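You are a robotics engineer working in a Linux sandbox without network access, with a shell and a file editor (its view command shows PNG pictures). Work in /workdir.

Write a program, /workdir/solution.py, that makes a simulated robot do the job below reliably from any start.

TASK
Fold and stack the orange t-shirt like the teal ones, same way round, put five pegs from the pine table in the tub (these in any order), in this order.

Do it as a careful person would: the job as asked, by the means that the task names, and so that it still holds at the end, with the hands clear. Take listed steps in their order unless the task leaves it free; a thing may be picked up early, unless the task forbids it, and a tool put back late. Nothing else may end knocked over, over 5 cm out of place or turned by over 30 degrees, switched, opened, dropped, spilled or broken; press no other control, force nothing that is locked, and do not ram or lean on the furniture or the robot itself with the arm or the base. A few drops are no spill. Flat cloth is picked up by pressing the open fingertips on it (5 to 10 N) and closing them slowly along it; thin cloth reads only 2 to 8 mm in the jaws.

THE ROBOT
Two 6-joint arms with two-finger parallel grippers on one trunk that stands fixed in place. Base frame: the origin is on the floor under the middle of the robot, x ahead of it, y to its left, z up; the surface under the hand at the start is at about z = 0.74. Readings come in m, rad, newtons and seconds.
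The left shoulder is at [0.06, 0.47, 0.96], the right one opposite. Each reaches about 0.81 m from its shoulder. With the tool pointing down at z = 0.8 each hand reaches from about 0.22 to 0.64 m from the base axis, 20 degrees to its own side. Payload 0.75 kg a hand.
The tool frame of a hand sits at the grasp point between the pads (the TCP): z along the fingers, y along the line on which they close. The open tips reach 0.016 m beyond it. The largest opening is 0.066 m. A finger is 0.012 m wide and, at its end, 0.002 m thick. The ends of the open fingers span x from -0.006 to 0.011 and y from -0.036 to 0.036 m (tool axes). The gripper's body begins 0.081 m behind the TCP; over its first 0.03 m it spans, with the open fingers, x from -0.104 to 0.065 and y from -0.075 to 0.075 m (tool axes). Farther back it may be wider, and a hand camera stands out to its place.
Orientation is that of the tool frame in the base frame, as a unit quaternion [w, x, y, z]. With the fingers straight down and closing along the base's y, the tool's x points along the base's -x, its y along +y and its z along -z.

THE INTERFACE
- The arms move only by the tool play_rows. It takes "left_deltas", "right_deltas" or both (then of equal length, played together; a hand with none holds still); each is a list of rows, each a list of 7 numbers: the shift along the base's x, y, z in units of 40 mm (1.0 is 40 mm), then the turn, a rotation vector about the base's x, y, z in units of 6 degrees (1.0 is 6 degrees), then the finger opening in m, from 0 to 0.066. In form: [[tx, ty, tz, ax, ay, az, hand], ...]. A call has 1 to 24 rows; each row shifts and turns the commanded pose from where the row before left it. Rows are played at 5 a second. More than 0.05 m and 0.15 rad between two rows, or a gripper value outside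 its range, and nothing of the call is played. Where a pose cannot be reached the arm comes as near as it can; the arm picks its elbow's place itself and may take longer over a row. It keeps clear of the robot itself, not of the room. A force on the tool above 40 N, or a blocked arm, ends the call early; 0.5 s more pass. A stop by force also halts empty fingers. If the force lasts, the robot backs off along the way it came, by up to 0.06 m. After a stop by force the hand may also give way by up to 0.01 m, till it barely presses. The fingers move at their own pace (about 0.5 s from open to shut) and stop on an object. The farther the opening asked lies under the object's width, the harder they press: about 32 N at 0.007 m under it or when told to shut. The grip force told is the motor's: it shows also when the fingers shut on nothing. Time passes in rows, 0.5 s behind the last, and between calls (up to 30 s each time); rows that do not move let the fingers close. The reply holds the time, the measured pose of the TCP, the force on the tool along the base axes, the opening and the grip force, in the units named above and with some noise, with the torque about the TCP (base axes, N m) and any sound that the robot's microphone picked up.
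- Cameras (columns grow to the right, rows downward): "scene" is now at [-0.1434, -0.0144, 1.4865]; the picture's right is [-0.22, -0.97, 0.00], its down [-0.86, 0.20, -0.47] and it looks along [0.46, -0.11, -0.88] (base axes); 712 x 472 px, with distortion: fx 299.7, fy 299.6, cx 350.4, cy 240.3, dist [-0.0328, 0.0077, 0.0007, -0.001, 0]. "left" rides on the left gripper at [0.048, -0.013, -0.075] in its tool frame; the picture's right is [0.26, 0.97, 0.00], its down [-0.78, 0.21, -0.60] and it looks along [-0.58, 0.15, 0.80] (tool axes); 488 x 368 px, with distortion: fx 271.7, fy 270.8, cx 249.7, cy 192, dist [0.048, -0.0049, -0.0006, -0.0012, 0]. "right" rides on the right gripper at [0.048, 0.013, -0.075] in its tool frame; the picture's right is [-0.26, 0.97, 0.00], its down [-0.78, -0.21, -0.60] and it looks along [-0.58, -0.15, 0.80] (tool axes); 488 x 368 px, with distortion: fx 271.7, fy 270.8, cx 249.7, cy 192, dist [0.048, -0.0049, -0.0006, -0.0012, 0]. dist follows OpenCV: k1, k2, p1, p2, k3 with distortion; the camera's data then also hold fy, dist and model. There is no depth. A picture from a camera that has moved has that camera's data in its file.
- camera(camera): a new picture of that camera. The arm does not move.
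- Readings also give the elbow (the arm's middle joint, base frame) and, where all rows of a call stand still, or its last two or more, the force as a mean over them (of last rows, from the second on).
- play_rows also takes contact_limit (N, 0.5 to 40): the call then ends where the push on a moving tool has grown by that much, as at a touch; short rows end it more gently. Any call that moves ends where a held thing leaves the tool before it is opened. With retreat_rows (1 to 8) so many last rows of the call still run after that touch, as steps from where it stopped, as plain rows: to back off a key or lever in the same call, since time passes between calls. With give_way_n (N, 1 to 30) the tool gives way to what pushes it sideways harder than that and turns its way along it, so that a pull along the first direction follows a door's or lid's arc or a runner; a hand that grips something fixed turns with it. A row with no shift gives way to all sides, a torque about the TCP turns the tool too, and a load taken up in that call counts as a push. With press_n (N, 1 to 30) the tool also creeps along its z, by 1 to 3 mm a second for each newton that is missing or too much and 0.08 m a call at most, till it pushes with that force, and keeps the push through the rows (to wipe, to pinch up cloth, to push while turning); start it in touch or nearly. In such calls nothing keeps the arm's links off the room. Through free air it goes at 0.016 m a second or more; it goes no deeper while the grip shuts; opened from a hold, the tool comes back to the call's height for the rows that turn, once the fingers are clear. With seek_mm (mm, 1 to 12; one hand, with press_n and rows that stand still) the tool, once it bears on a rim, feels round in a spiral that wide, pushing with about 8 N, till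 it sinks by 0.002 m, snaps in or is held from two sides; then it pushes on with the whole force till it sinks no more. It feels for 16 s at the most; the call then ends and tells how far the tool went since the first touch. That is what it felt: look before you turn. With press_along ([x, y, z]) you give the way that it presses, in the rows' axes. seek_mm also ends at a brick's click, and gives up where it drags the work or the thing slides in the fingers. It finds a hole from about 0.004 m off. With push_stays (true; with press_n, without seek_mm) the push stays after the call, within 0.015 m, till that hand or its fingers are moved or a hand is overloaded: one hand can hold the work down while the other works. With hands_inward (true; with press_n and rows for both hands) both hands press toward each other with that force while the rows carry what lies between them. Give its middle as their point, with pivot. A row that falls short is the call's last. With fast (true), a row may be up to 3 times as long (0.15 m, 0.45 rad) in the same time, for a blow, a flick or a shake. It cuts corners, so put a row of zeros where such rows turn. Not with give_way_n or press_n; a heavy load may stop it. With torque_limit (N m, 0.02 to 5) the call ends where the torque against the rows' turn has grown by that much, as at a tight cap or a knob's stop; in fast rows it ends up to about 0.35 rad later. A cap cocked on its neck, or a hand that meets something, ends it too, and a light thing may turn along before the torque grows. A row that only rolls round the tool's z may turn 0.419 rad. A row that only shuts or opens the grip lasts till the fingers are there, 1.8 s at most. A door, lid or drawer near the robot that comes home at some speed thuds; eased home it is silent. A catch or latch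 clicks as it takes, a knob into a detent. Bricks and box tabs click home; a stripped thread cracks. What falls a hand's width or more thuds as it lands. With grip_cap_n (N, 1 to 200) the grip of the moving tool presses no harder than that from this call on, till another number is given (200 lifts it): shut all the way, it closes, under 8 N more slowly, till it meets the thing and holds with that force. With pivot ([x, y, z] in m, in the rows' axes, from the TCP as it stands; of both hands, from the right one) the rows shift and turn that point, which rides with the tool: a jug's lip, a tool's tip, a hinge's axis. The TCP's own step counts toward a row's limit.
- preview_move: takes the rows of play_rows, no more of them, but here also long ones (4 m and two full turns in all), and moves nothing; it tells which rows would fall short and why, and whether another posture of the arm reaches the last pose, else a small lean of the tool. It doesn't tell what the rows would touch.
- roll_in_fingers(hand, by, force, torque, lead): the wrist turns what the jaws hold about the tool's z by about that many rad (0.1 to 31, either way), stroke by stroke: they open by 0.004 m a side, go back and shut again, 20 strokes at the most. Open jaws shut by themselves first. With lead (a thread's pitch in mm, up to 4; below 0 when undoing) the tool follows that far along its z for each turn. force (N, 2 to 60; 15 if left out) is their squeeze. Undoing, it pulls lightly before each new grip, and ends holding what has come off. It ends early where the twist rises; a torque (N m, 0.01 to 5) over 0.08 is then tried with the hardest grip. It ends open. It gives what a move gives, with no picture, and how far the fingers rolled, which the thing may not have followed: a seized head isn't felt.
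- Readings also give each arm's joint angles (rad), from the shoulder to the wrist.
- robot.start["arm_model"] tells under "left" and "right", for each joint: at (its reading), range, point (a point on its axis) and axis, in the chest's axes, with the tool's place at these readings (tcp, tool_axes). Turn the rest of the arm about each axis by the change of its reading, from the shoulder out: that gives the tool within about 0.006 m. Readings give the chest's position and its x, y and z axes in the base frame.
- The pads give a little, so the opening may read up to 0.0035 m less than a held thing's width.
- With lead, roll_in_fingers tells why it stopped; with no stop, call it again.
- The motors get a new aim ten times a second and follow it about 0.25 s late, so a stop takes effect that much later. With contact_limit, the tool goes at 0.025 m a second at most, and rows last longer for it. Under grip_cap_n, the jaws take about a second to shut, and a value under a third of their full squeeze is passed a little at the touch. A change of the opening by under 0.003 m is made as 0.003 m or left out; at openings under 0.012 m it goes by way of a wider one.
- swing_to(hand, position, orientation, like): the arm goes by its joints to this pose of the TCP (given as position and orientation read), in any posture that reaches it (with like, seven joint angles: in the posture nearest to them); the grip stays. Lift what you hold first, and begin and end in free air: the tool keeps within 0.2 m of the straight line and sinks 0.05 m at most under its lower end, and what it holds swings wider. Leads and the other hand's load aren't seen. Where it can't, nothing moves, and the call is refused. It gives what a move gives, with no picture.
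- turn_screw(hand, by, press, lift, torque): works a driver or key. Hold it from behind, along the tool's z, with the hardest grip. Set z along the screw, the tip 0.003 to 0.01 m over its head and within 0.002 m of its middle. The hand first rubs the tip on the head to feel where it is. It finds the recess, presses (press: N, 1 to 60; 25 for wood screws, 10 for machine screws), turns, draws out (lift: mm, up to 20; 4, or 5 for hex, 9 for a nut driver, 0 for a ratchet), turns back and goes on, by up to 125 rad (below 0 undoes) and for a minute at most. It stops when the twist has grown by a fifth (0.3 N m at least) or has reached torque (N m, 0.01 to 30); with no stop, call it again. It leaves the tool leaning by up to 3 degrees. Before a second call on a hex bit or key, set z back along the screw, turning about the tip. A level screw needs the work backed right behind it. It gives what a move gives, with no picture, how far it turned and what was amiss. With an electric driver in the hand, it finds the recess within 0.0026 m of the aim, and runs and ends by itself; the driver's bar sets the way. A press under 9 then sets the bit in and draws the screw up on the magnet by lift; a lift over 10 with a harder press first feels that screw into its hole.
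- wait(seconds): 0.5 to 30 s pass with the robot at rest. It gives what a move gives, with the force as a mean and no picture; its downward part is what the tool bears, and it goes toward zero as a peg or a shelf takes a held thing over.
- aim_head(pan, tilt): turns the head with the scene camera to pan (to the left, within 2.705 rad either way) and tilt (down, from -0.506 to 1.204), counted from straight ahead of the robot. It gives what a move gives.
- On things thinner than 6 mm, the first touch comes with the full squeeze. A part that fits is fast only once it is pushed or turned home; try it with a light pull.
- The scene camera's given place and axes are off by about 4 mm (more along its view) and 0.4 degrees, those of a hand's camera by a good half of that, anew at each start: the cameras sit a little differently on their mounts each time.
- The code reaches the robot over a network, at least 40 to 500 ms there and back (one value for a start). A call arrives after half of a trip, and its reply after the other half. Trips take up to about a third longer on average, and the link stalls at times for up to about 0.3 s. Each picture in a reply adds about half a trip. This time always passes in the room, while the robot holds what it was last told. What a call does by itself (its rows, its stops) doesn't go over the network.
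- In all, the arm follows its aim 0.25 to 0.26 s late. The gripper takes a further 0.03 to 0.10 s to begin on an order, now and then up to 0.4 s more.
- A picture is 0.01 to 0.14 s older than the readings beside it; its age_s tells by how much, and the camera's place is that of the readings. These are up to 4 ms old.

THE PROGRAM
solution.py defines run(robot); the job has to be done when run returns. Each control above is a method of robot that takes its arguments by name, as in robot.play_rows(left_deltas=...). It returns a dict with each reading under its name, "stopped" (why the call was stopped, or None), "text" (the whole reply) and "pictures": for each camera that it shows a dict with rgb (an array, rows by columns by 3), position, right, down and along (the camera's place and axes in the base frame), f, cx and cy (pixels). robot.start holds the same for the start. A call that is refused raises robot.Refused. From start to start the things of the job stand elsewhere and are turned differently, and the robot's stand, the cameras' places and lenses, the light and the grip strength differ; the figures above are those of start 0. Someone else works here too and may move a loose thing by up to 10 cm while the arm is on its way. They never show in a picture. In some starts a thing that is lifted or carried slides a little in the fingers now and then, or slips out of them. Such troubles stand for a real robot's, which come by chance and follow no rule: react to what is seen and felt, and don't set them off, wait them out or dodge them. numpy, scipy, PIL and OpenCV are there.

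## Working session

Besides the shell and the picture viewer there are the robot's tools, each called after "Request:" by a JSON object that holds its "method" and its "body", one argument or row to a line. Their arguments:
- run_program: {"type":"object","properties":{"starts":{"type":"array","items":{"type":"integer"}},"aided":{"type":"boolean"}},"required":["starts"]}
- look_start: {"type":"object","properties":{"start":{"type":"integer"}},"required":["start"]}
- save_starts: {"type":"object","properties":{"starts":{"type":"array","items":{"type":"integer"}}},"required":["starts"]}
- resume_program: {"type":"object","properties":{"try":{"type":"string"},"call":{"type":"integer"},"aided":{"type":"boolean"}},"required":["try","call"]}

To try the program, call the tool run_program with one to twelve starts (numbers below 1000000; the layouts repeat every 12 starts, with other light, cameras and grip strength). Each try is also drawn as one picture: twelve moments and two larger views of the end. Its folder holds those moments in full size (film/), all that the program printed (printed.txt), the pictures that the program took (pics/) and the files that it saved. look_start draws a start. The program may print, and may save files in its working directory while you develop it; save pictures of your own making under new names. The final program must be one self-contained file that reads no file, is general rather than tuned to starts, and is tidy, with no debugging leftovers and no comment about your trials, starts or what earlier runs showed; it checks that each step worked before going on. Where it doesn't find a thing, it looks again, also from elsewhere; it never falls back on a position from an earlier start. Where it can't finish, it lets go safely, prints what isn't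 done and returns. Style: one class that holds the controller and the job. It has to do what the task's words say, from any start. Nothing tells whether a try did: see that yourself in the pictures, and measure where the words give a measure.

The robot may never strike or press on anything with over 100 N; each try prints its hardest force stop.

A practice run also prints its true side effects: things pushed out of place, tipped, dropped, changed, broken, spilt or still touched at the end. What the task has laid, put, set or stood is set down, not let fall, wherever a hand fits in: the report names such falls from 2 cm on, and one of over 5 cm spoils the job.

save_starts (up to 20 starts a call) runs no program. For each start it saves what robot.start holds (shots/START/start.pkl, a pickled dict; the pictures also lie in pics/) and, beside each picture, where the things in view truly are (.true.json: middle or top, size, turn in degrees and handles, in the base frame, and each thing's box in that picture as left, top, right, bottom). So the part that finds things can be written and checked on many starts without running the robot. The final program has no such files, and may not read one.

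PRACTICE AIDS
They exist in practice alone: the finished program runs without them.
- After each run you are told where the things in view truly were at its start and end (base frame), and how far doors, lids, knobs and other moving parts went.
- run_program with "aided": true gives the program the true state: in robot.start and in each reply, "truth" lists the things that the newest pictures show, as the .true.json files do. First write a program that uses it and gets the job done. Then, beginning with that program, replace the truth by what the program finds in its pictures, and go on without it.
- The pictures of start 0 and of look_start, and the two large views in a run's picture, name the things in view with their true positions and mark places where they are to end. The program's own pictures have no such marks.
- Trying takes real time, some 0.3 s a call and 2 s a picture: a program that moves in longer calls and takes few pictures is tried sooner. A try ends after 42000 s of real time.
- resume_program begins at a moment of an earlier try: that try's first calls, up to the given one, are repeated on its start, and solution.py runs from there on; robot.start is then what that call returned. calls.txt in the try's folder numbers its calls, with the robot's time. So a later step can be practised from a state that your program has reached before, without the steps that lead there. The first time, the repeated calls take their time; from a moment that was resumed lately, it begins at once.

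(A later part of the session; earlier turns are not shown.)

Request:
{"method": "run_program", "body": {
  "starts": [60,61,62,63,64,65,66,67,68,69,70,71],
  "aided": true
}}

```text
start 60: the program ran to its end; ended at 413 s after 254 calls; force stops 1, the hardest at 40 N; side effects: none; picture: runs/044_start60/film.png
truly, at the start (base frame, m): orange t-shirt middle [0.441, -0.264, 0.742], its own corners (two of the hem, then the upper outer ends) [[0.228, -0.454, 0.742], [0.193, -0.123, 0.742], [0.529, -0.001, 0.743], [0.582, -0.503, 0.743]], the middle of its top edge [0.643, -0.243, 0.742], 100% lying open; peg middle [0.304, 0.161, 0.748], turned 112.0 degrees; peg tub top [0.739, 0.26, 0.744], turned 75.0 degrees; peg middle [0.327, -0.059, 0.748], turned -169.0 degrees; peg middle [0.59, 0.117, 0.748], turned -60.0 degrees; peg middle [0.236, 0.002, 0.748], turned 89.0 degrees; peg middle [0.469, 0.12, 0.748], turned -23.0 degrees
truly, at the end (base frame, m): orange t-shirt middle [0.346, -0.617, 0.793], its own corners (two of the hem, then the upper outer ends) [[0.424, -0.577, 0.787], [0.402, -0.694, 0.792], [0.399, -0.612, 0.787], [0.405, -0.65, 0.791]], the middle of its top edge [0.467, -0.626, 0.783], 29% lying open; peg middle [0.744, 0.262, 0.752], turned 73.0 degrees; peg tub top [0.735, 0.261, 0.744], turned 75.0 degrees; peg middle [0.709, 0.271, 0.752], turned 56.0 degrees; peg middle [0.754, 0.262, 0.768], turned 79.0 degrees; peg middle [0.724, 0.26, 0.752], turned 64.0 degrees; folded teal t-shirt middle [0.357, -0.615, 0.771], turned -90.0 degrees; folded teal t-shirt middle [0.355, -0.613, 0.75], turned -93.0 degrees

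start 61: the program ran to its end; ended at 463 s after 292 calls; force stops 0; side effects: none; picture: runs/044_start61/film.png
truly, at the start (base frame, m): orange t-shirt middle [0.441, -0.264, 0.742], its own corners (two of the hem, then the upper outer ends) [[0.228, -0.454, 0.742], [0.193, -0.123, 0.742], [0.529, -0.001, 0.743], [0.582, -0.503, 0.743]], the middle of its top edge [0.643, -0.243, 0.742], 100% lying open; peg middle [0.417, 0.182, 0.748], turned -141.0 degrees; peg tub top [0.699, 0.211, 0.744], turned -175.0 degrees; peg middle [0.51, 0.152, 0.748], turned 153.0 degrees; peg middle [0.346, -0.03, 0.748], turned -105.0 degrees; peg middle [0.472, 0.042, 0.748], turned -131.0 degrees; peg middle [0.368, 0.058, 0.748], turned -47.0 degrees
truly, at the end (base frame, m): orange t-shirt middle [0.503, -0.135, 0.749], its own corners (two of the hem, then the upper outer ends) [[0.323, -0.128, 0.773], [0.299, -0.103, 0.756], [0.577, -0.118, 0.766], [0.603, -0.15, 0.762]], the middle of its top edge [0.691, -0.093, 0.742], 47% lying open; peg middle [0.752, 0.219, 0.752], turned 86.0 degrees; peg tub top [0.709, 0.212, 0.744], turned -178.0 degrees; peg middle [0.737, 0.228, 0.762], turned -89.0 degrees; peg middle [0.719, 0.219, 0.752], turned 92.0 degrees; peg middle [0.7, 0.212, 0.752], turned -94.0 degrees; peg middle [0.717, 0.22, 0.768], turned 89.0 degrees; folded teal t-shirt middle [0.36, -0.651, 0.771], turned -80.0 degrees; folded teal t-shirt middle [0.36, -0.642, 0.75], turned -83.0 degrees
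Not done: folding and stacking the shirt; the hem could not be folded up.

start 62: the program ran to its end; ended at 382 s after 262 calls; force stops 0; side effects: peg1 was dropped, not set down; peg was let fall 7 cm into its place; picture: runs/044_start62/film.png
truly, at the start (base frame, m): orange t-shirt middle [0.473, -0.122, 0.742], its own corners (two of the hem, then the upper outer ends) [[0.259, -0.31, 0.742], [0.226, 0.021, 0.742], [0.562, 0.141, 0.743], [0.612, -0.361, 0.743]], the middle of its top edge [0.675, -0.102, 0.742], 100% lying open; peg middle [0.372, 0.347, 0.748], turned 4.0 degrees; peg tub top [0.597, 0.313, 0.744], turned -99.0 degrees; peg middle [0.732, 0.304, 0.748], turned -12.0 degrees; peg middle [0.358, 0.184, 0.748], turned -87.0 degrees; peg middle [0.265, 0.137, 0.748], turned -62.0 degrees; peg middle [0.496, 0.165, 0.748], turned -126.0 degrees; tub middle [0.597, 0.313, 0.762], turned -99.0 degrees
truly, at the end (base frame, m): orange t-shirt middle [0.367, -0.504, 0.793], its own corners (two of the hem, then the upper outer ends) [[0.447, -0.416, 0.787], [0.454, -0.571, 0.787], [0.408, -0.436, 0.796], [0.408, -0.554, 0.797]], the middle of its top edge [0.483, -0.49, 0.783], 27% lying open; peg middle [0.623, 0.281, 0.752], turned 38.0 degrees; peg tub top [0.601, 0.303, 0.744], turned -99.0 degrees; peg middle [0.598, 0.315, 0.752], turned -111.0 degrees; peg middle [0.579, 0.308, 0.752], turned -102.0 degrees; peg middle [0.621, 0.308, 0.758], turned 55.0 degrees; peg middle [0.598, 0.322, 0.78], turned -102.0 degrees; folded teal t-shirt middle [0.374, -0.501, 0.771], turned -86.0 degrees; folded teal t-shirt middle [0.374, -0.497, 0.75], turned -89.0 degrees

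start 63: the program ran to its end; ended at 314 s after 197 calls; force stops 0; side effects: none; picture: runs/044_start63/film.png
truly, at the start (base frame, m): orange t-shirt middle [0.506, -0.167, 0.742], its own corners (two of the hem, then the upper outer ends) [[0.296, -0.361, 0.742], [0.256, -0.03, 0.742], [0.59, 0.097, 0.743], [0.65, -0.404, 0.743]], the middle of its top edge [0.707, -0.143, 0.742], 100% lying open; peg middle [0.361, 0.118, 0.748], turned 0.0 degrees; peg tub top [0.693, 0.413, 0.744], turned 105.0 degrees; peg middle [0.285, 0.066, 0.748], turned -93.0 degrees; peg middle [0.308, 0.221, 0.748], turned 75.0 degrees; peg middle [0.645, 0.145, 0.748], turned -155.0 degrees; peg middle [0.531, 0.215, 0.748], turned -158.0 degrees; tub middle [0.693, 0.413, 0.762], turned 105.0 degrees
truly, at the end (base frame, m): orange t-shirt middle [0.549, -0.156, 0.754], its own corners (two of the hem, then the upper outer ends) [[0.595, -0.192, 0.784], [0.406, -0.258, 0.75], [0.64, -0.151, 0.752], [0.602, -0.101, 0.756]], the middle of its top edge [0.683, -0.111, 0.742], 34% lying open; peg middle [0.728, 0.43, 0.752], turned 109.0 degrees; peg tub top [0.693, 0.414, 0.744], turned 105.0 degrees; peg middle [0.69, 0.425, 0.752], turned -85.0 degrees; peg middle [0.672, 0.42, 0.752], turned -76.0 degrees; peg middle [0.712, 0.428, 0.762], turned 109.0 degrees; peg middle [0.694, 0.423, 0.768], turned 110.0 degrees; folded teal t-shirt middle [0.492, -0.535, 0.771], turned -99.0 degrees; folded teal t-shirt middle [0.49, -0.536, 0.75], turned -102.0 degrees
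Not done: folding and stacking the shirt; the orange shirt could not be found.

start 64: the program ran to its end; ended at 390 s after 272 calls; force stops 0; side effects: orange tee is still touched; picture: runs/044_start64/film.png
truly, at the start (base frame, m): orange t-shirt middle [0.441, -0.065, 0.742], its own corners (two of the hem, then the upper outer ends) [[0.228, -0.254, 0.742], [0.193, 0.077, 0.742], [0.529, 0.199, 0.743], [0.582, -0.304, 0.743]], the middle of its top edge [0.643, -0.043, 0.742], 100% lying open; peg middle [0.445, 0.352, 0.748], turned -130.0 degrees; peg tub top [0.696, 0.247, 0.744], turned -69.0 degrees; peg middle [0.225, 0.296, 0.748], turned -3.0 degrees; peg middle [0.305, 0.368, 0.748], turned 87.0 degrees; peg middle [0.444, 0.209, 0.748], turned 23.0 degrees; peg middle [0.63, 0.395, 0.748], turned 106.0 degrees; folded teal t-shirt middle [0.336, -0.394, 0.771], turned -93.0 degrees
truly, at the end (base frame, m): orange t-shirt middle [0.361, -0.392, 0.788], its own corners (two of the hem, then the upper outer ends) [[0.191, -0.388, 0.751], [0.389, -0.448, 0.805], [0.399, -0.461, 0.793], [0.449, -0.4, 0.794]], the middle of its top edge [0.499, -0.464, 0.742], 32% lying open; peg middle [0.72, 0.256, 0.752], turned -66.0 degrees; peg tub top [0.684, 0.249, 0.744], turned -67.0 degrees; peg middle [0.701, 0.254, 0.752], turned 117.0 degrees; peg middle [0.673, 0.245, 0.752], turned 104.0 degrees; peg middle [0.703, 0.267, 0.768], turned -74.0 degrees; peg middle [0.685, 0.255, 0.764], turned 105.0 degrees; folded teal t-shirt middle [0.336, -0.394, 0.771], turned -92.0 degrees; folded teal t-shirt middle [0.334, -0.393, 0.75], turned -95.0 degrees
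Not done: folding and stacking the shirt; the shirt does not lie square on the pile.

start 65: the program ran to its end; ended at 356 s after 200 calls; force stops 0; side effects: none; picture: runs/044_start65/film.png
truly, at the start (base frame, m): orange t-shirt middle [0.43, -0.168, 0.742], its own corners (two of the hem, then the upper outer ends) [[0.209, -0.348, 0.742], [0.189, -0.016, 0.742], [0.529, 0.091, 0.743], [0.56, -0.412, 0.743]], the middle of its top edge [0.632, -0.155, 0.742], 100% lying open; peg middle [0.568, 0.142, 0.748], turned 24.0 degrees; peg tub top [0.572, 0.384, 0.744], turned 38.0 degrees; peg middle [0.341, 0.242, 0.748], turned -97.0 degrees; peg middle [0.289, 0.104, 0.748], turned -61.0 degrees; peg middle [0.696, 0.165, 0.748], turned 57.0 degrees; peg middle [0.255, 0.244, 0.748], turned 159.0 degrees; tub middle [0.572, 0.384, 0.762], turned 38.0 degrees
truly, at the end (base frame, m): orange t-shirt middle [0.505, -0.153, 0.75], its own corners (two of the hem, then the upper outer ends) [[0.308, -0.19, 0.747], [0.362, -0.106, 0.795], [0.634, -0.196, 0.755], [0.627, -0.096, 0.758]], the middle of its top edge [0.691, -0.127, 0.742], 42% lying open; peg middle [0.588, 0.361, 0.752], turned -139.0 degrees; peg tub top [0.572, 0.384, 0.744], turned 38.0 degrees; peg middle [0.567, 0.38, 0.752], turned 50.0 degrees; peg middle [0.552, 0.395, 0.752], turned 46.0 degrees; peg middle [0.584, 0.355, 0.768], turned 50.0 degrees; peg middle [0.566, 0.384, 0.77], turned 38.0 degrees; folded teal t-shirt middle [0.368, -0.522, 0.771], turned -94.0 degrees; folded teal t-shirt middle [0.367, -0.523, 0.75], turned -96.0 degrees; tub middle [0.572, 0.384, 0.762], turned 38.0 degrees
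Not done: folding and stacking the shirt; the hem could not be folded up.

start 66: the program ran to its end; ended at 314 s after 216 calls; force stops 0; side effects: none; picture: runs/044_start66/film.png
truly, at the start (base frame, m): orange t-shirt middle [0.47, -0.166, 0.742], its own corners (two of the hem, then the upper outer ends) [[0.266, -0.365, 0.742], [0.216, -0.036, 0.742], [0.545, 0.1, 0.742], [0.621, -0.398, 0.743]], the middle of its top edge [0.671, -0.136, 0.742], 100% lying open; peg middle [0.348, 0.16, 0.748], turned 10.0 degrees; peg tub top [0.754, 0.379, 0.744], turned -99.0 degrees; peg middle [0.421, 0.223, 0.748], turned 171.0 degrees; peg middle [0.351, 0.246, 0.748], turned -96.0 degrees; peg middle [0.622, 0.283, 0.748], turned 161.0 degrees; peg middle [0.461, 0.148, 0.748], turned -155.0 degrees
truly, at the end (base frame, m): orange t-shirt middle [0.336, -0.495, 0.796], its own corners (two of the hem, then the upper outer ends) [[0.375, -0.401, 0.758], [0.342, -0.501, 0.798], [0.435, -0.465, 0.786], [0.411, -0.553, 0.788]], the middle of its top edge [0.452, -0.503, 0.783], 28% lying open; peg middle [0.781, 0.365, 0.752], turned 91.0 degrees; peg tub top [0.749, 0.379, 0.744], turned -100.0 degrees; peg middle [0.755, 0.367, 0.752], turned 79.0 degrees; peg middle [0.734, 0.372, 0.752], turned -101.0 degrees; peg middle [0.766, 0.364, 0.768], turned -105.0 degrees; peg middle [0.744, 0.371, 0.768], turned -101.0 degrees; folded teal t-shirt middle [0.333, -0.502, 0.771], turned -89.0 degrees; folded teal t-shirt middle [0.332, -0.498, 0.75], turned -91.0 degrees

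start 67: the program ran to its end; ended at 419 s after 259 calls; force stops 0; side effects: none; picture: runs/044_start67/film.png
truly, at the start (base frame, m): orange t-shirt middle [0.456, -0.265, 0.742], its own corners (two of the hem, then the upper outer ends) [[0.253, -0.466, 0.742], [0.201, -0.137, 0.742], [0.53, 0.002, 0.743], [0.609, -0.497, 0.743]], the middle of its top edge [0.656, -0.234, 0.742], 100% lying open; peg middle [0.279, -0.047, 0.748], turned 59.0 degrees; peg tub top [0.727, 0.302, 0.744], turned -100.0 degrees; peg middle [0.403, 0.048, 0.748], turned -93.0 degrees; peg middle [0.268, 0.188, 0.748], turned -10.0 degrees; peg middle [0.536, 0.031, 0.748], turned -4.0 degrees; peg middle [0.574, 0.121, 0.748], turned 94.0 degrees
truly, at the end (base frame, m): orange t-shirt middle [0.389, -0.649, 0.784], its own corners (two of the hem, then the upper outer ends) [[0.51, -0.568, 0.751], [0.542, -0.686, 0.749], [0.264, -0.61, 0.802], [0.266, -0.688, 0.804]], the middle of its top edge [0.223, -0.644, 0.798], 33% lying open; peg middle [0.737, 0.308, 0.752], turned -103.0 degrees; peg tub top [0.709, 0.305, 0.744], turned -100.0 degrees; peg middle [0.715, 0.311, 0.752], turned -102.0 degrees; peg middle [0.676, 0.314, 0.752], turned 82.0 degrees; peg middle [0.723, 0.305, 0.768], turned 77.0 degrees; peg middle [0.692, 0.314, 0.752], turned -93.0 degrees; folded teal t-shirt middle [0.347, -0.65, 0.771], turned -95.0 degrees; folded teal t-shirt middle [0.35, -0.653, 0.75], turned -99.0 degrees
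truly, parts that move: top dark chest of drawers dark drawer slides from 0 (shut) to 313 (open) mm: 0 at the start, 0 to 0 on the way, 0 at the end
Not done: folding and stacking the shirt; the shirt does not lie square on the pile.

start 68: the program ran to its end; ended at 287 s after 206 calls; force stops 0; side effects: none; picture: runs/044_start68/film.png
truly, at the start (base frame, m): orange t-shirt middle [0.441, -0.265, 0.742], its own corners (two of the hem, then the upper outer ends) [[0.228, -0.454, 0.742], [0.193, -0.123, 0.742], [0.529, -0.001, 0.743], [0.582, -0.504, 0.743]], the middle of its top edge [0.643, -0.243, 0.742], 100% lying open; peg middle [0.479, 0.058, 0.748], turned 35.0 degrees; peg tub top [0.687, 0.298, 0.744], turned 105.0 degrees; peg middle [0.379, 0.184, 0.748], turned -112.0 degrees; peg middle [0.361, 0.087, 0.748], turned -169.0 degrees; peg middle [0.577, 0.062, 0.748], turned 154.0 degrees; peg middle [0.347, 0.01, 0.748], turned 170.0 degrees; tub middle [0.687, 0.298, 0.762], turned 105.0 degrees
truly, at the end (base frame, m): orange t-shirt middle [0.406, -0.171, 0.764], its own corners (two of the hem, then the upper outer ends) [[0.447, -0.237, 0.752], [0.429, -0.109, 0.752], [0.379, -0.215, 0.751], [0.377, -0.143, 0.754]], the middle of its top edge [0.43, -0.18, 0.742], 16% lying open; peg middle [0.71, 0.31, 0.752], turned -87.0 degrees; peg tub top [0.687, 0.298, 0.744], turned 105.0 degrees; peg middle [0.667, 0.303, 0.752], turned 96.0 degrees; peg middle [0.703, 0.317, 0.768], turned -80.0 degrees; peg middle [0.683, 0.305, 0.768], turned 108.0 degrees; folded teal t-shirt middle [0.36, -0.629, 0.771], turned -72.0 degrees; folded teal t-shirt middle [0.358, -0.623, 0.75], turned -74.0 degrees
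Not done: folding and stacking the shirt; the folded shirt could not be found.

start 69: the program ran to its end; ended at 462 s after 292 calls; force stops 0; side effects: none; picture: runs/044_start69/film.png
truly, at the start (base frame, m): orange t-shirt middle [0.441, -0.064, 0.742], its own corners (two of the hem, then the upper outer ends) [[0.228, -0.254, 0.742], [0.193, 0.077, 0.742], [0.529, 0.199, 0.743], [0.582, -0.303, 0.743]], the middle of its top edge [0.643, -0.043, 0.742], 100% lying open; peg middle [0.477, 0.252, 0.748], turned -14.0 degrees; peg tub top [0.485, 0.381, 0.744], turned 180.0 degrees; peg middle [0.682, 0.378, 0.748], turned 17.0 degrees; peg middle [0.317, 0.33, 0.748], turned 176.0 degrees; peg middle [0.281, 0.264, 0.748], turned -143.0 degrees; peg middle [0.63, 0.251, 0.748], turned 26.0 degrees; tub middle [0.485, 0.381, 0.762], turned 180.0 degrees
truly, at the end (base frame, m): orange t-shirt middle [0.421, -0.444, 0.795], its own corners (two of the hem, then the upper outer ends) [[0.497, -0.383, 0.788], [0.525, -0.472, 0.788], [0.487, -0.45, 0.786], [0.488, -0.471, 0.796]], the middle of its top edge [0.52, -0.413, 0.781], 27% lying open; peg middle [0.528, 0.383, 0.752], turned 87.0 degrees; peg tub top [0.485, 0.381, 0.744], turned 180.0 degrees; peg middle [0.481, 0.39, 0.752], turned 93.0 degrees; peg middle [0.465, 0.388, 0.752], turned -93.0 degrees; peg middle [0.507, 0.392, 0.752], turned -90.0 degrees; peg middle [0.481, 0.389, 0.77], turned -91.0 degrees; folded teal t-shirt middle [0.408, -0.442, 0.771], turned -77.0 degrees; folded teal t-shirt middle [0.408, -0.433, 0.75], turned -81.0 degrees; tub middle [0.485, 0.381, 0.762], turned 180.0 degrees
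truly, parts that move: top dark chest of drawers dark drawer slides from 0 (shut) to 313 (open) mm: 0 at the start, 0 to 0 on the way, 0 at the end; second dark chest of drawers dark drawer slides from 0 (shut) to 313 (open) mm: 0 at the start, 0 to 0 on the way, 0 at the end
Not done: folding and stacking the shirt; the shirt does not lie square on the pile.

start 70: the program ran to its end; ended at 420 s after 274 calls; force stops 0; side effects: none; picture: runs/044_start70/film.png
truly, at the start (base frame, m): orange t-shirt middle [0.488, -0.175, 0.742], its own corners (two of the hem, then the upper outer ends) [[0.275, -0.364, 0.742], [0.24, -0.033, 0.742], [0.576, 0.088, 0.743], [0.628, -0.414, 0.743]], the middle of its top edge [0.69, -0.153, 0.742], 100% lying open; peg middle [0.234, 0.299, 0.748], turned -171.0 degrees; peg tub top [0.745, 0.326, 0.744], turned 103.0 degrees; peg middle [0.57, 0.427, 0.748], turned 174.0 degrees; peg middle [0.42, 0.201, 0.748], turned -153.0 degrees; peg middle [0.536, 0.246, 0.748], turned -16.0 degrees; peg middle [0.606, 0.146, 0.748], turned -41.0 degrees
truly, at the end (base frame, m): orange t-shirt middle [0.364, -0.553, 0.793], its own corners (two of the hem, then the upper outer ends) [[0.465, -0.501, 0.789], [0.388, -0.647, 0.799], [0.452, -0.523, 0.797], [0.409, -0.598, 0.792]], the middle of its top edge [0.486, -0.556, 0.783], 30% lying open; peg middle [0.785, 0.338, 0.752], turned 99.0 degrees; peg tub top [0.742, 0.328, 0.744], turned 104.0 degrees; peg middle [0.756, 0.342, 0.752], turned 100.0 degrees; peg middle [0.723, 0.333, 0.752], turned 116.0 degrees; peg middle [0.77, 0.35, 0.764], turned -85.0 degrees; peg middle [0.741, 0.337, 0.764], turned -77.0 degrees; folded teal t-shirt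 middle [0.375, -0.559, 0.771], turned -87.0 degrees; folded teal t-shirt middle [0.375, -0.559, 0.75], turned -89.0 degrees
truly, parts that move: top dark chest of drawers dark drawer slides from 0 (shut) to 313 (open) mm: 0 at the start, 0 to 0 on the way, 0 at the end; second dark chest of drawers dark drawer slides from 0 (shut) to 313 (open) mm: 0 at the start, 0 to 0 on the way, 0 at the end
Not done: folding and stacking the shirt; the shirt does not lie square on the pile.

start 71: the program ran to its end; ended at 518 s after 288 calls; force stops 0; side effects: peg was let fall 3 cm into its place; picture: runs/044_start71/film.png
truly, at the start (base frame, m): orange t-shirt middle [0.491, -0.215, 0.742], its own corners (two of the hem, then the upper outer ends) [[0.278, -0.404, 0.742], [0.243, -0.073, 0.742], [0.579, 0.048, 0.743], [0.632, -0.454, 0.743]], the middle of its top edge [0.693, -0.193, 0.742], 100% lying open; peg middle [0.353, 0.138, 0.748], turned 177.0 degrees; peg tub top [0.721, 0.288, 0.744], turned -30.0 degrees; peg middle [0.286, 0.235, 0.748], turned -139.0 degrees; peg middle [0.578, 0.211, 0.748], turned -39.0 degrees; peg middle [0.542, 0.136, 0.748], turned 166.0 degrees; peg middle [0.299, 0.037, 0.748], turned 115.0 degrees
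truly, at the end (base frame, m): orange t-shirt middle [0.547, -0.564, 0.767], its own corners (two of the hem, then the upper outer ends) [[0.566, -0.474, 0.745], [0.61, -0.589, 0.747], [0.552, -0.558, 0.75], [0.618, -0.587, 0.77]], the middle of its top edge [0.652, -0.517, 0.742], 27% lying open; peg middle [0.734, 0.286, 0.752], turned -130.0 degrees; peg tub top [0.712, 0.29, 0.744], turned -32.0 degrees; peg middle [0.688, 0.293, 0.752], turned -118.0 degrees; peg middle [0.748, 0.273, 0.752], turned 52.0 degrees; peg middle [0.696, 0.286, 0.768], turned -120.0 degrees; folded teal t-shirt middle [0.384, -0.59, 0.771], turned -73.0 degrees; folded teal t-shirt middle [0.386, -0.583, 0.75], turned -78.0 degrees
truly, parts that move: top dark chest of drawers dark drawer slides from 0 (shut) to 313 (open) mm: 0 at the start, 0 to 0 on the way, 0 at the end
Not done: folding and stacking the shirt; the shirt does not lie square on the pile.
```

```bash
cd /workdir && cat sn.py | head -50 && for n in 61 63 65 67 68; do echo == $n; grep -E "SLIP|FIND|SHIRT|stray|GOAL|aside|route" runs/044_start$n/log.txt | sed -n '/SLIP/,$p' | cut -c1-170 | head -16; done
```

```text
# sn.py out prefix starts tags cols : rectified hand-camera views at SNAP strip/packet and the end (with the pile's outline)
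import sys,glob,re,os
from lib import *
out,pre,starts,tags,cols=sys.argv[1:6]; cols=int(cols); res=float(os.environ.get('RES',0.0013)); ims=[]
sts=starts.split(',') if starts!='all' else sorted((d.split('start')[1] for d in glob.glob(f'runs/{pre}_start*')),key=int)
for st in sts:
    d=f'runs/{pre}_start{st}'; L=open(d+'/log.txt').read()
    for tag in tags.split(','):
        F=r'\(([-\d.]+),([-\d.]+)\)@([-\d.]+)'
        u0,u1,vv=(-0.04,0.49,0.15) if tag=='strip' else (0.17,0.5,0.15)
        m=re.findall(rf'SNAP {tag} (\d+) '+F,L); z=0.752
        if tag=='end':
            a=re.findall(r'FIND #\d+ right teal '+F,L); b=re.findall(r'SNAP pat (\d+)',L) or re.findall(r'FIND #(\d+) right orange',L); z=0.795
            m=[(b[-1],*a[0])] if a and b else []
        if not m: ims.append(np.zeros((int((u1-u0)/res),int(2*vv/res),3),np.uint8)); continue
        n,x,y,a=m[-1]; a=np.radians(float(a)); p=load(picmap(d)[int(n)]); o=np.array([float(x),float(y)]); u=np.array([np.cos(a),np.sin(a)])
        im=ortho_frame(p,o,u,z,u0,u1,-vv,vv,res).astype(np.float32); im=np.clip(im*200/np.percentile(im[...,0],90),0,255).astype(np.uint8)
        if tag=='end':
            P=np.array([[0.223,.0945],[.433,.0945],[.452,.055],[.435,0],[.452,-.055],[.433,-.0945],[.223,-.0945]])
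            cv2.polylines(im,[np.round(np.c_[(vv-P[:,1])/res,(u1-P[:,0])/res]).astype(np.int32)],True,(0,255,255),1)
        cv2.putText(im,st,(3,14),0,0.5,(0,0,255),2); ims.append(im)
H=max(i.shape[0] for i in ims); W=max(i.shape[1] for i in ims)
ims=[np.pad(i,((0,H+2-i.shape[0]),(0,W+2-i.shape[1]),(0,0))) for i in ims]
while len(ims)%cols: ims.append(np.zeros_like(ims[0]))
save(out,np.vstack([np.hstack(ims[i:i+cols]) for i in range(0,len(ims),cols)]))
== 61
   SLIP 11 r 7 14
   FIND #16 scene orange (0.193,-0.290)@4.6 mid (0.529,-0.263) [34.0, 43.0, 0.0] 0.93 0.66
   SHIRT side own (0.021,-0.167,0.002) (0.018,0.166,0.002) (0.363,0.254,0.002) (0.348,-0.129,0.028) neck (0.450,0.002,0.002) top 0.033 mid (0.248,0.011,0.004)
   NOTE #16 stray -1 u=0.04 0.072
   FIND #29 scene orange (0.192,-0.296)@5.3 mid (0.528,-0.264) [87.0, -108.0, 0.0] 0.90 0.70
   SHIRT side own (0.059,-0.009,0.015) (0.017,0.165,0.002) (0.363,0.254,0.002) (0.346,-0.129,0.029) neck (0.450,0.001,0.002) top 0.033 mid (0.248,0.016,0.005)
   NOTE #29 stray -1 u=0.34 0.050
   FIND #43 scene orange (0.205,-0.307)@7.9 mid (0.540,-0.260) [15.0, 7.0, 0.0] 0.91 0.66
   SHIRT side own (0.055,-0.016,0.014) (0.015,0.165,0.002) (0.362,0.251,0.001) (0.356,-0.038,0.024) neck (0.450,0.008,0.002) top 0.033 mid (0.248,0.022,0.005)
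   NOTE #43 stray -1 u=0.22 0.026
   FIND #44 scene orange (0.205,-0.307)@7.9 mid (0.540,-0.260) [15.0, 8.0, 0.0] 0.91 0.67
   GOAL (0.205,-0.307)@7.9
   FIND #58 scene orange (0.212,-0.338)@11.3 mid (0.543,-0.272) [9.0, -20.0, -15.0] 0.77 0.71
   SHIRT side own (0.057,0.017,0.014) (0.051,0.076,0.019) (0.330,0.022,0.029) (0.353,-0.027,0.024) neck (0.449,0.014,0.002) top 0.041 mid (0.252,0.006,0.009)
   NOTE #58 stray 1 u=0.38 0.012
   FIND #59 scene orange (0.212,-0.338)@11.3 mid (0.543,-0.272) [9.0, -20.0, -14.0] 0.77 0.71
== 63
   SLIP 71 l 2 4
   SHIRT top own (0.135,-0.059,0.228) (0.127,-0.031,0.042) (0.392,-0.065,0.012) (0.362,-0.009,0.016) neck (0.439,-0.035,0.002) top 0.240 mid (0.268,-0.045,0.053)
   FIND #79 scene orange (0.046,-0.286)@12.4 mid (0.376,-0.214) [-4.0, 15.0] 0.86 0.68
   FIND #80 scene orange (0.078,-0.302)@15.3 mid (0.404,-0.213) [5.0, -34.0, 0.0] 0.50 0.54
   GOAL (0.255,-0.190)@9.2
   FIND #90 scene orange None 0.16 0.47
   FIND #92 scene orange None 0.16 0.46
   FIND #94 scene orange None 0.16 0.46
   FIND #96 right orange None 0.21 0.46
   FIND #98 right orange None 0.07 0.12
== 65
   SLIP 52 lr 4 5
   SHIRT top own (0.123,-0.027,0.056) (0.165,0.053,0.056) (0.420,-0.067,0.015) (0.423,0.032,0.018) neck (0.484,-0.005,0.002) top 0.078 mid (0.299,-0.011,0.011)
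   FIND #57 scene orange (0.097,-0.217)@8.6 mid (0.430,-0.167) [-13.0, -9.0] 0.79 0.66
   FIND #58 scene orange (0.097,-0.205)@5.5 mid (0.433,-0.172) [0.0, -34.0, 0.0] 0.51 0.62
   GOAL (0.251,-0.175)@5.5
   FIND #65 scene orange (0.251,-0.185)@7.0 mid (0.586,-0.144) [-0.0, -37.0, -52.0] 0.41 0.70
   GOAL (0.254,-0.180)@7.0
   SHIRT strip own (0.056,-0.012,0.007) (0.120,0.065,0.055) (0.379,-0.057,0.015) (0.384,0.043,0.018) neck (0.444,0.004,0.002) top 0.059 mid (0.256,0.001,0.010)
   FIND #73 scene orange (0.251,-0.185)@7.0 mid (0.586,-0.144) [-0.0, -36.0, -53.0] 0.41 0.70
   GOAL (0.254,-0.179)@7.0
   SHIRT strip own (0.056,-0.012,0.007) (0.120,0.065,0.055) (0.379,-0.058,0.015) (0.384,0.043,0.018) neck (0.444,0.004,0.002) top 0.059 mid (0.256,0.001,0.010)
   FIND #81 scene orange (0.251,-0.184)@6.9 mid (0.586,-0.144) [-0.0, -37.0, -74.0] 0.41 0.70
   GOAL (0.254,-0.179)@6.9
   SHIRT strip own (0.056,-0.012,0.007) (0.119,0.064,0.055) (0.379,-0.057,0.015) (0.384,0.043,0.018) neck (0.444,0.004,0.002) top 0.059 mid (0.256,0.001,0.010)
== 67
   SLIP 94 r 4 16
   FIND #98 scene orange (0.673,-0.150)@-172.9 mid (0.338,-0.192) [-7.0, -14.0] 0.72 0.74
   SHIRT regrip own (0.326,0.068,0.044) (0.302,-0.048,0.042) (0.304,0.056,0.008) (0.297,-0.037,0.012) neck (0.234,0.005,0.002) top 0.065 mid (0.347,0.002,0.014)
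   SHIRT carry own (0.505,0.459,0.052) (0.475,0.571,0.076) (0.531,0.494,0.072) (0.492,0.574,0.067) neck (0.518,0.543,0.101) top 0.110 mid (0.481,0.521,0.037)
   SHIRT carry own (0.559,0.054,0.039) (0.671,0.078,0.068) (0.595,0.020,0.062) (0.676,0.059,0.063) neck (0.644,0.028,0.093) top 0.101 mid (0.624,0.076,0.031)
   FIND #115 scene teal (0.035,-0.600)@-8.1 mid (0.369,-0.647) [-6.0, -5.0] 0.92 0.73
   SHIRT carry own (0.513,0.025,0.041) (0.602,-0.047,0.066) (0.511,-0.024,0.070) (0.590,-0.067,0.064) neck (0.548,-0.056,0.096) top 0.108 mid (0.568,-0.014,0.033)
   SHIRT carry own (0.483,0.038,0.044) (0.524,-0.066,0.072) (0.457,-0.002,0.080) (0.499,-0.079,0.071) neck (0.466,-0.051,0.104) top 0.115 mid (0.510,-0.025,0.037)
   SHIRT pat own (0.486,0.094,0.010) (0.530,-0.019,0.007) (0.295,0.054,0.074) (0.283,-0.032,0.070) neck (0.234,0.006,0.067) top 0.082 mid (0.399,0.012,0.044)
   SHIRT pat own (0.480,0.095,0.010) (0.528,-0.018,0.008) (0.267,0.041,0.071) (0.265,-0.038,0.069) neck (0.218,-0.000,0.065) top 0.078 mid (0.383,0.009,0.043)
   SHIRT pat own (0.473,0.097,0.011) (0.522,-0.016,0.008) (0.248,0.036,0.070) (0.253,-0.045,0.072) neck (0.204,-0.005,0.063) top 0.080 mid (0.370,0.005,0.044)
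   SHIRT pat own (0.466,0.099,0.011) (0.514,-0.014,0.009) (0.231,0.025,0.070) (0.242,-0.053,0.074) neck (0.192,-0.015,0.061) top 0.083 mid (0.358,0.001,0.045)
   SHIRT pat own (0.466,0.099,0.011) (0.514,-0.014,0.009) (0.228,0.022,0.062) (0.241,-0.054,0.064) neck (0.193,-0.017,0.058) top 0.074 mid (0.358,0.001,0.044)
   SHIRT end own (0.466,0.099,0.011) (0.514,-0.014,0.009) (0.228,0.022,0.062) (0.241,-0.054,0.064) neck (0.193,-0.017,0.058) top 0.074 mid (0.358,0.001,0.044)
== 68
   SLIP 93 r 11 16
   FIND #97 scene orange None 0.10 0.48
   FIND #99 scene orange None 0.11 0.52
   FIND #101 scene orange None 0.09 0.52
   FIND #103 right orange None 0.03 0.52
   FIND #105 right orange None 0.15 0.15
```

```bash
cd /workdir && cat ev.py; ls runs/044_start61/pics | head -5; for d in runs/0*; do [ -f $d/log.txt ] || continue; a=$(grep -c "^store_peg" $d/log.txt); b=$(grep "^store_peg\|^set_peg" $d/log.txt | grep -cE " o=(0|-0|1|2|3)\.[0-9] "); [ $a -gt 0 ] && echo $a $b; done | awk '{a+=$1;b+=$2;n++} END {print n" runs", a" peg carries", b" empty"}'
```

```text
import re,glob,pickle,os,sys
from lib import *
src=''.join(open(a).read() for a in sorted(glob.glob('/workdir/src/[a-d]_*.py'))); exec(src)
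def job(d):
    j=Job.__new__(Job); j.wood={}
    for c in ('scene','left','right'): j.develop(c,pic(f'{d}/pics/000_{c}.png'))
    return j
def pic(f):
    p=load(f); return {k:(np.array(v) if isinstance(v,list) else v) for k,v in p.items()}
def view(j,d,n):
    f=picmap(d)[int(n)]; return j.develop(f.split('_')[-1][:-4],pic(f))
F=r'\(([-\d.]+),([-\d.]+)\)@([-\d.]+)'
def fr(m): return (complex(float(m[0]),float(m[1])),np.exp(1j*np.radians(float(m[2]))))
def cz(z, k=3): return f'({z.real:.{k}f},{z.imag:.{k}f})'
def cf(f): return f'{cz(f[0])}@{np.degrees(np.angle(f[1])):.1f}'
def mm(a): return ' '.join('  --' if np.isnan(x) else f'{x*1e3:4.0f}' for x in np.atleast_1d(a))
000_left.json
000_left.png
000_right.json
000_right.png
000_scene.json
96 runs 552 peg carries 5 empty
```

```bash
cd /workdir && for d in runs/0*; do [ -f $d/log.txt ] || continue; grep -H "^store_peg\|^set_peg" $d/log.txt | grep -E " o=(0|-0|1|2|3)\.[0-9] " | cut -c1-200; done; echo; cat runs/0*/log.txt | grep -oE " g=[0-9]+ [a-zA-Z].*" | sed -E 's/ g=[0-9]+ //; s/[-0-9.]+/N/g' | sort | uniq -c | sort -rn | head -20; ls runs | cut -d_ -f2 | sort -u | wc -l; ls runs | wc -l; ls runs/044_start61; head -20 runs/044_start61/calls.txt
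```

```text
runs/044_start60/log.txt:store_peg #149 t=254/2079 l tip=[0.707,0.226,0.097] lag=[6,-7,8] L=34 F=[-30,12,0] o=0.0 g=26 
runs/044_start61/log.txt:store_peg #211 t=354/1662 l tip=[0.683,0.158,0.099] lag=[1,-4,6] L=35 F=[-22,12,3] o=0.0 g=20 
runs/044_start62/log.txt:set_peg   #173 t=261/2137 l tip=[0.621,0.31,0.065] lag=[4,-4,10] L=12 F=[3,0,7] o=0.0 g=20 
runs/044_start62/log.txt:set_peg   #174 t=262/2138 l tip=[0.62,0.311,0.029] lag=[6,-5,8] L=12 F=[3,-1,6] o=0.0 g=20 
runs/044_start62/log.txt:set_peg   #175 t=262/2139 l tip=[0.618,0.311,0.014] lag=[7,-6,10] L=12 F=[3,0,5] o=0.0 g=20 

     44 stopped in row N (left hand): the force on the tool passed its limit at N N (the readings are from after the stop); the commanded pose is now the measured one
     19 stopped in row N (left hand): the force on the tool changed by as much as was asked; the commanded pose now lies on the row's line,as far along as the tool got
      8 stopped in row N (right hand): the force on the tool passed its limit at N N (the readings are from after the stop); the commanded pose is now the measured one
      2 stopped in row N (right hand): the held thing left the tool; the commanded pose is now the measured one
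      1 stopped in row N (left hand): the held thing left the tool; the commanded pose is now the measured one
108
251
calls.txt
film
film.png
log.txt
pics
printed.txt
solution.py
1 2.8 s play_rows
2 4.0 s aim_head
3 4.2 s camera
4 7.6 s play_rows
5 7.7 s camera
6 8.8 s play_rows
7 10.1 s play_rows
8 12.3 s play_rows
9 13.4 s play_rows
10 14.2 s play_rows
11 17.7 s play_rows
12 19.1 s play_rows
13 20.3 s play_rows
14 21.7 s play_rows
15 24.8 s play_rows
16 24.9 s camera
17 27.3 s play_rows
18 27.4 s camera
19 28.8 s play_rows
20 29.6 s play_rows
```

```bash
cd /workdir && grep -B3 -A4 "held thing left" runs/0*/log.txt | cut -c1-220; grep -l "held thing left\|slip" runs/0*/printed.txt
```

```text
runs/009_start0/log.txt-down     t=35.7 rt=300 r tip=[0.211, -0.2713, 0.7437] err=[1.0, -1.0, 15.0] rot=[0.9, -0.7, -0.3] F=[0.5, -4.1, 22.8] o=0.0296 g=0.1 q=[0.75, 0.365, 0.0, 2.321, 0.305, 0.712, 0.408] 
runs/009_start0/log.txt-more     t=36.5 rt=315 r tip=[0.211, -0.2713, 0.7437] err=[1.0, -1.0, 12.0] rot=[0.9, -0.7, -0.3] F=[0.0, -3.8, 18.5] o=0.0296 g=0.2 q=[0.75, 0.365, 0.0, 2.321, 0.305, 0.712, 0.408] 
runs/009_start0/log.txt-close    t=42.1 rt=395 r tip=[0.2107, -0.2705, 0.7436] err=[0.0, -1.0, 12.0] rot=[1.0, -0.6, -0.5] F=[-0.9, -1.4, 13.4] o=0.0025 g=4.9 q=[0.75, 0.367, 0.0, 2.321, 0.311, 0.712, 0.408] 
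runs/009_start0/log.txt:roll     t=44.5 rt=436 r tip=[0.3363, -0.2595, 0.7903] err=[-279.0, -22.0, 25.0] rot=[-1.4, 14.5, 0.2] F=[2.5, 2.0, -0.5] o=0.0 g=24.8 q=[0.585, 0.394, 0.0, 1.963, 0.131, 0.956, 0.414] stopped in 
runs/009_start0/log.txt-open     t=45.9 rt=438 r tip=[0.3368, -0.2606, 0.7906] err=[0.0, -1.0, 0.0] rot=[-0.3, -0.1, -0.1] F=[2.7, 1.8, -0.1] o=0.0199 g=0.1 q=[0.585, 0.394, 0.0, 1.963, 0.126, 0.956, 0.417] 
runs/009_start0/log.txt-away     t=47.1 rt=439 r tip=[0.3068, -0.2631, 0.8454] err=[0.0, -1.0, -5.0] rot=[-0.7, 0.9, -0.3] F=[11.2, 9.4, -4.3] o=0.0199 g=0.1 q=[0.698, 0.117, 0.0, 2.14, 0.0, 0.906, 0.616] 
runs/009_start0/log.txt-park     t=48.9 rt=442 r tip=[0.2653, -0.4742, 1.0162] err=[5.0, 6.0, -4.0] rot=[0.3, 0.7, 0.2] F=[3.0, 0.0, -6.8] o=0.0199 g=0.1 q=[-0.026, -0.499, 0.0, 2.136, 0.005, 1.517, -0.03] 
runs/009_start0/log.txt-   SHIRT half own [[0.026, -0.059, 0.006], [0.015, 0.031, 0.01], [0.316, -0.003, 0.025], [0.377, 0.035, 0.009]] neck [0.443, -0.005, 0.002] top 0.789 open 0.54 centre [0.242, -0.004, 0.008] corner
--
runs/009_start12/log.txt-above    t=40.4 rt=296 r tip=[0.2052, -0.2688, 0.7814] err=[-1.0, -3.0, 9.0] rot=[0.4, -0.7, -0.1] F=[-1.8, -2.9, 5.1] o=0.0301 g=0.0 q=[0.763, 0.251, 0.0, 2.306, 0.279, 0.862, 0.469] 
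runs/009_start12/log.txt-down     t=42.0 rt=302 r tip=[0.2042, -0.2679, 0.7421] err=[-3.0, -4.0, 12.0] rot=[0.4, -0.5, 0.1] F=[-5.8, -9.9, 21.2] o=0.0291 g=0.1 q=[0.764, 0.386, 0.0, 2.306, 0.323, 0.74, 0.41] 
runs/009_start12/log.txt-close    t=47.9 rt=367 r tip=[0.2046, -0.2603, 0.7418] err=[-2.0, 4.0, 12.0] rot=[1.3, -0.7, -0.3] F=[-6.5, 2.6, 14.6] o=0.004 g=4.5 q=[0.777, 0.389, 0.0, 2.297, 0.342, 0.731, 0.407] 
runs/009_start12/log.txt:roll     t=50.0 rt=380 r tip=[0.2397, -0.266, 0.7762] err=[-371.0, -33.0, 11.0] rot=[-3.4, 21.0, 0.2] F=[-2.3, -3.9, -1.6] o=0.0 g=17.8 q=[0.709, 0.319, 0.0, 2.204, 0.227, 0.894, 0.459] stopped i
runs/009_start12/log.txt-open     t=51.3 rt=381 r tip=[0.2397, -0.2659, 0.7762] err=[-0.0, 0.0, 0.0] rot=[-0.0, -0.0, -0.1] F=[-2.7, -3.4, -1.8] o=0.0201 g=0.0 q=[0.709, 0.319, 0.0, 2.204, 0.227, 0.894, 0.461] 
runs/009_start12/log.txt-away     t=52.9 rt=383 r tip=[0.2119, -0.269, 0.8468] err=[2.0, -1.0, -3.0] rot=[-0.5, 0.9, -0.2] F=[9.2, 9.1, -2.1] o=0.0201 g=0.1 q=[0.918, -0.087, 0.0, 2.396, 0.009, 0.85, 0.833] 
runs/009_start12/log.txt-park     t=55.0 rt=386 r tip=[0.2603, -0.4767, 1.0168] err=[0.0, 3.0, -3.0] rot=[0.3, 0.5, 0.3] F=[-2.0, 0.6, -7.9] o=0.0201 g=0.2 q=[-0.042, -0.52, 0.0, 2.149, 0.007, 1.52, -0.049] 
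runs/009_start12/log.txt-   SHIRT half own [[0.03, -0.078, 0.006], [0.018, 0.067, 0.007], [0.375, -0.006, 0.021], [0.375, 0.035, 0.006]] neck [0.446, -0.005, 0.002] top 0.784 open 0.54 centre [0.248, -0.006, 0.008] corne
--
runs/009_start24/log.txt-above    t=42.1 rt=296 r tip=[0.2084, -0.2876, 0.7848] err=[-1.0, -0.0, 13.0] rot=[0.6, -0.5, -0.3] F=[0.6, -1.2, 6.0] o=0.0297 g=0.0 q=[0.719, 0.215, 0.0, 2.346, 0.244, 0.857, 0.405] 
runs/009_start24/log.txt-down     t=43.9 rt=301 r tip=[0.2097, -0.2858, 0.7417] err=[0.0, 1.0, 15.0] rot=[1.1, -0.7, 0.1] F=[2.7, -0.2, 21.4] o=0.029 g=0.1 q=[0.719, 0.363, 0.0, 2.347, 0.288, 0.707, 0.337] 
runs/009_start24/log.txt-close    t=46.5 rt=326 r tip=[0.2096, -0.2847, 0.7415] err=[0.0, 3.0, 15.0] rot=[1.4, -0.7, -0.3] F=[0.0, 2.5, 20.4] o=0.0 g=23.2 q=[0.719, 0.363, 0.0, 2.347, 0.297, 0.705, 0.337] 
runs/009_start24/log.txt:roll     t=48.6 rt=339 r tip=[0.2343, -0.2884, 0.776] err=[-377.0, -54.0, 11.0] rot=[-3.8, 20.5, 0.1] F=[-2.1, -2.7, 0.7] o=0.0 g=24.1 q=[0.674, 0.281, 0.0, 2.278, 0.206, 0.86, 0.387] stopped in 
runs/009_start24/log.txt-open     t=50.0 rt=341 r tip=[0.234, -0.2882, 0.776] err=[-0.0, 0.0, 0.0] rot=[-0.1, -0.0, 0.0] F=[0.2, -1.4, 0.1] o=0.0199 g=0.0 q=[0.675, 0.281, 0.0, 2.278, 0.206, 0.86, 0.389] 
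runs/009_start24/log.txt-away     t=51.8 rt=343 r tip=[0.2056, -0.2929, 0.847] err=[1.0, -1.0, -3.0] rot=[-0.5, 0.8, 0.1] F=[9.2, 9.0, -2.3] o=0.0199 g=0.0 q=[0.878, -0.159, 0.0, 2.471, 0.007, 0.845, 0.742] 
runs/009_start24/log.txt-park     t=53.9 rt=345 r tip=[0.2622, -0.4755, 1.0179] err=[2.0, 5.0, -2.0] rot=[0.5, 0.1, 0.7] F=[-6.3, 0.2, -7.6] o=0.0199 g=0.2 q=[-0.035, -0.517, 0.0, 2.143, 0.007, 1.518, -0.047] 
runs/009_start24/log.txt-   SHIRT half own [[0.027, -0.066, 0.006], [0.026, 0.077, 0.006], [0.362, -0.026, 0.024], [0.375, 0.036, 0.013]] neck [0.447, -0.007, 0.002] top 0.779 open 0.55 centre [0.25, -0.003, 0.007] corne
--
runs/010_start31/log.txt-close    t=68.3 rt=773 r tip=[0.2595, -0.2787, 0.7432] err=[2.0, 3.0, 10.0] rot=[0.9, -1.2, 0.1] F=[-2.7, -2.2, 14.9] o=0.0044 g=5.7 q=[0.766, 0.291, 0.0, 2.41, -0.005, 0.414, 1.051] 
runs/010_start31/log.txt-   TEXT time_s: 68.3 | left_position: [0.4984, 0.1117, 0.9126] | left_orientation: [0.22, 0.702, 0.622, -0.267] | left_contact_force: [-18.7, 8.2, -0.4] | left_mean force: [-18.58, 8.38, -0.53] |
runs/010_start31/log.txt-close2   t=69.7 rt=806 r tip=[0.2583, -0.2797, 0.7433] err=[1.0, 2.0, 6.0] rot=[0.6, -0.9, -0.1] F=[2.9, 1.9, 1.4] o=0.0036 g=3.0 q=[0.766, 0.291, 0.0, 2.41, -0.007, 0.422, 1.052] 
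runs/010_start31/log.txt:roll     t=71.6 rt=832 r tip=[0.2797, -0.2942, 0.807] err=[-369.0, 99.0, 39.0] rot=[-0.9, 3.0, 0.0] F=[0.0, 0.3, -0.8] o=0.0 g=20.8 q=[0.675, 0.108, 0.0, 2.332, 0.002, 0.719, 0.951] stopped in ro
runs/010_start31/log.txt-open     t=72.7 rt=834 r tip=[0.2797, -0.2942, 0.807] err=[0.0, 0.0, 0.0] rot=[0.0, 0.0, 0.0] F=[-1.2, 0.1, 0.8] o=0.03 g=0.0 q=[0.675, 0.108, 0.0, 2.332, 0.002, 0.719, 0.951] 
runs/010_start31/log.txt-away     t=73.6 rt=835 r tip=[0.276, -0.2972, 0.8239] err=[-4.0, -3.0, -8.0] rot=[-1.0, 1.1, 0.0] F=[0.0, -0.5, -10.6] o=0.03 g=0.0 q=[0.675, 0.061, 0.0, 2.314, 0.002, 0.808, 0.951] 
runs/010_start31/log.txt-away     t=74.5 rt=837 r tip=[0.2758, -0.2973, 0.8445] err=[-0.0, -0.0, -5.0] rot=[-0.5, 0.6, 0.0] F=[6.9, 4.9, -6.9] o=0.03 g=0.0 q=[0.674, -0.012, 0.0, 2.314, 0.002, 0.853, 0.951] 
runs/010_start31/log.txt-park     t=76.5 rt=840 r tip=[0.2612, -0.4759, 1.0149] err=[1.0, 4.0, -5.0] rot=[0.6, 1.1, 0.1] F=[2.3, 0.5, -8.6] o=0.03 g=0.2 q=[-0.04, -0.506, 0.0, 2.147, 0.009, 1.524, -0.044] 
--
runs/013_start1/log.txt-press     #74 t=122 r tip=[0.252,-0.43,-0.001] lag=[0,-1,-3] L=15 F=[-1,0,22] o=34.6 g=0 
runs/013_start1/log.txt-pinch     #75 t=127 l tip=[0.253,-0.121,0.003] lag=[-6,1,-14] L=16 F=[-4,14,12] o=2.3 g=23 
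runs/013_start1/log.txt-pinch     #75 t=127 r tip=[0.254,-0.43,-0.0] lag=[-2,0,-3] L=15 F=[-3,2,18] o=3.4 g=3 
runs/013_start1/log.txt:fold_hem  #76 t=129 l tip=[0.25,-0.114,0.011] lag=[0,0,0] L=15 F=[-8,21,5] o=2.3 g=23 stopped in row 3 (right hand): the held thing left the tool; the commanded pose is now the measured one
runs/013_start1/log.txt:fold_hem  #76 t=129 r tip=[0.249,-0.43,0.019] lag=[0,0,0] L=15 F=[0,1,7] o=0.0 g=18 stopped in row 3 (right hand): the held thing left the tool; the commanded pose is now the measured one
runs/013_start1/log.txt-settle    #77 t=130 l tip=[0.25,-0.114,0.011] lag=[0,0,0] L=15 F=[-8,20,5] o=2.3 g=23 
runs/013_start1/log.txt-settle    #77 t=130 r tip=[0.249,-0.431,0.018] lag=[0,0,0] L=15 F=[0,2,7] o=0.0 g=19 
runs/013_start1/log.txt-   SNAP top 78 (0.044,-0.230)@1.9
runs/013_start1/log.txt-   SHIRT top own (0.117,-0.192,0.002) (0.152,0.138,0.002) (0.472,0.210,0.001) (0.455,-0.294,0.002) neck (0.551,-0.045,0.002) top 0.018 mid (0.351,-0.038,0.002)
--
runs/016_start1/log.txt-take_peg  #294 t=459/2724 l tip=[0.485,0.041,0.014] lag=[-2,3,3] L=5 F=[-20,20,3] o=48.1 g=0 
runs/016_start1/log.txt-take_peg  #295 t=460/2725 l tip=[0.486,0.04,0.013] lag=[-3,3,1] L=6 F=[8,-9,5] o=16.9 g=23 
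runs/016_start1/log.txt-take_peg  #296 t=461/2726 l tip=[0.486,0.04,0.013] lag=[-3,3,1] L=6 F=[8,-9,5] o=16.9 g=23 
runs/016_start1/log.txt:take_peg  #297 t=463/2728 l tip=[0.478,0.048,0.079] lag=[0,0,0] L=4 F=[3,-1,0] o=0.0 g=18 stopped in row 4 (left hand): the held thing left the tool; the commanded pose is now the measured one
runs/016_start1/log.txt-park      #298 t=468/2731 l tip=[0.258,0.478,0.29] lag=[2,2,-10] L=2 F=[9,0,1] o=66.1 g=0 
runs/016_start1/log.txt-   NOTE #299 scene tub 0.691+0.235j 0.39 0.94
runs/016_start1/log.txt-take_peg  #300 t=471/2734 l tip=[0.517,0.103,0.121] lag=[2,3,-1] L=1 F=[-22,18,-2] o=66.1 g=0 
runs/016_start1/log.txt-take_peg  #301 t=473/2735 l tip=[0.512,0.106,0.047] lag=[7,1,3] L=1 F=[4,-3,4] o=66.1 g=0 
```

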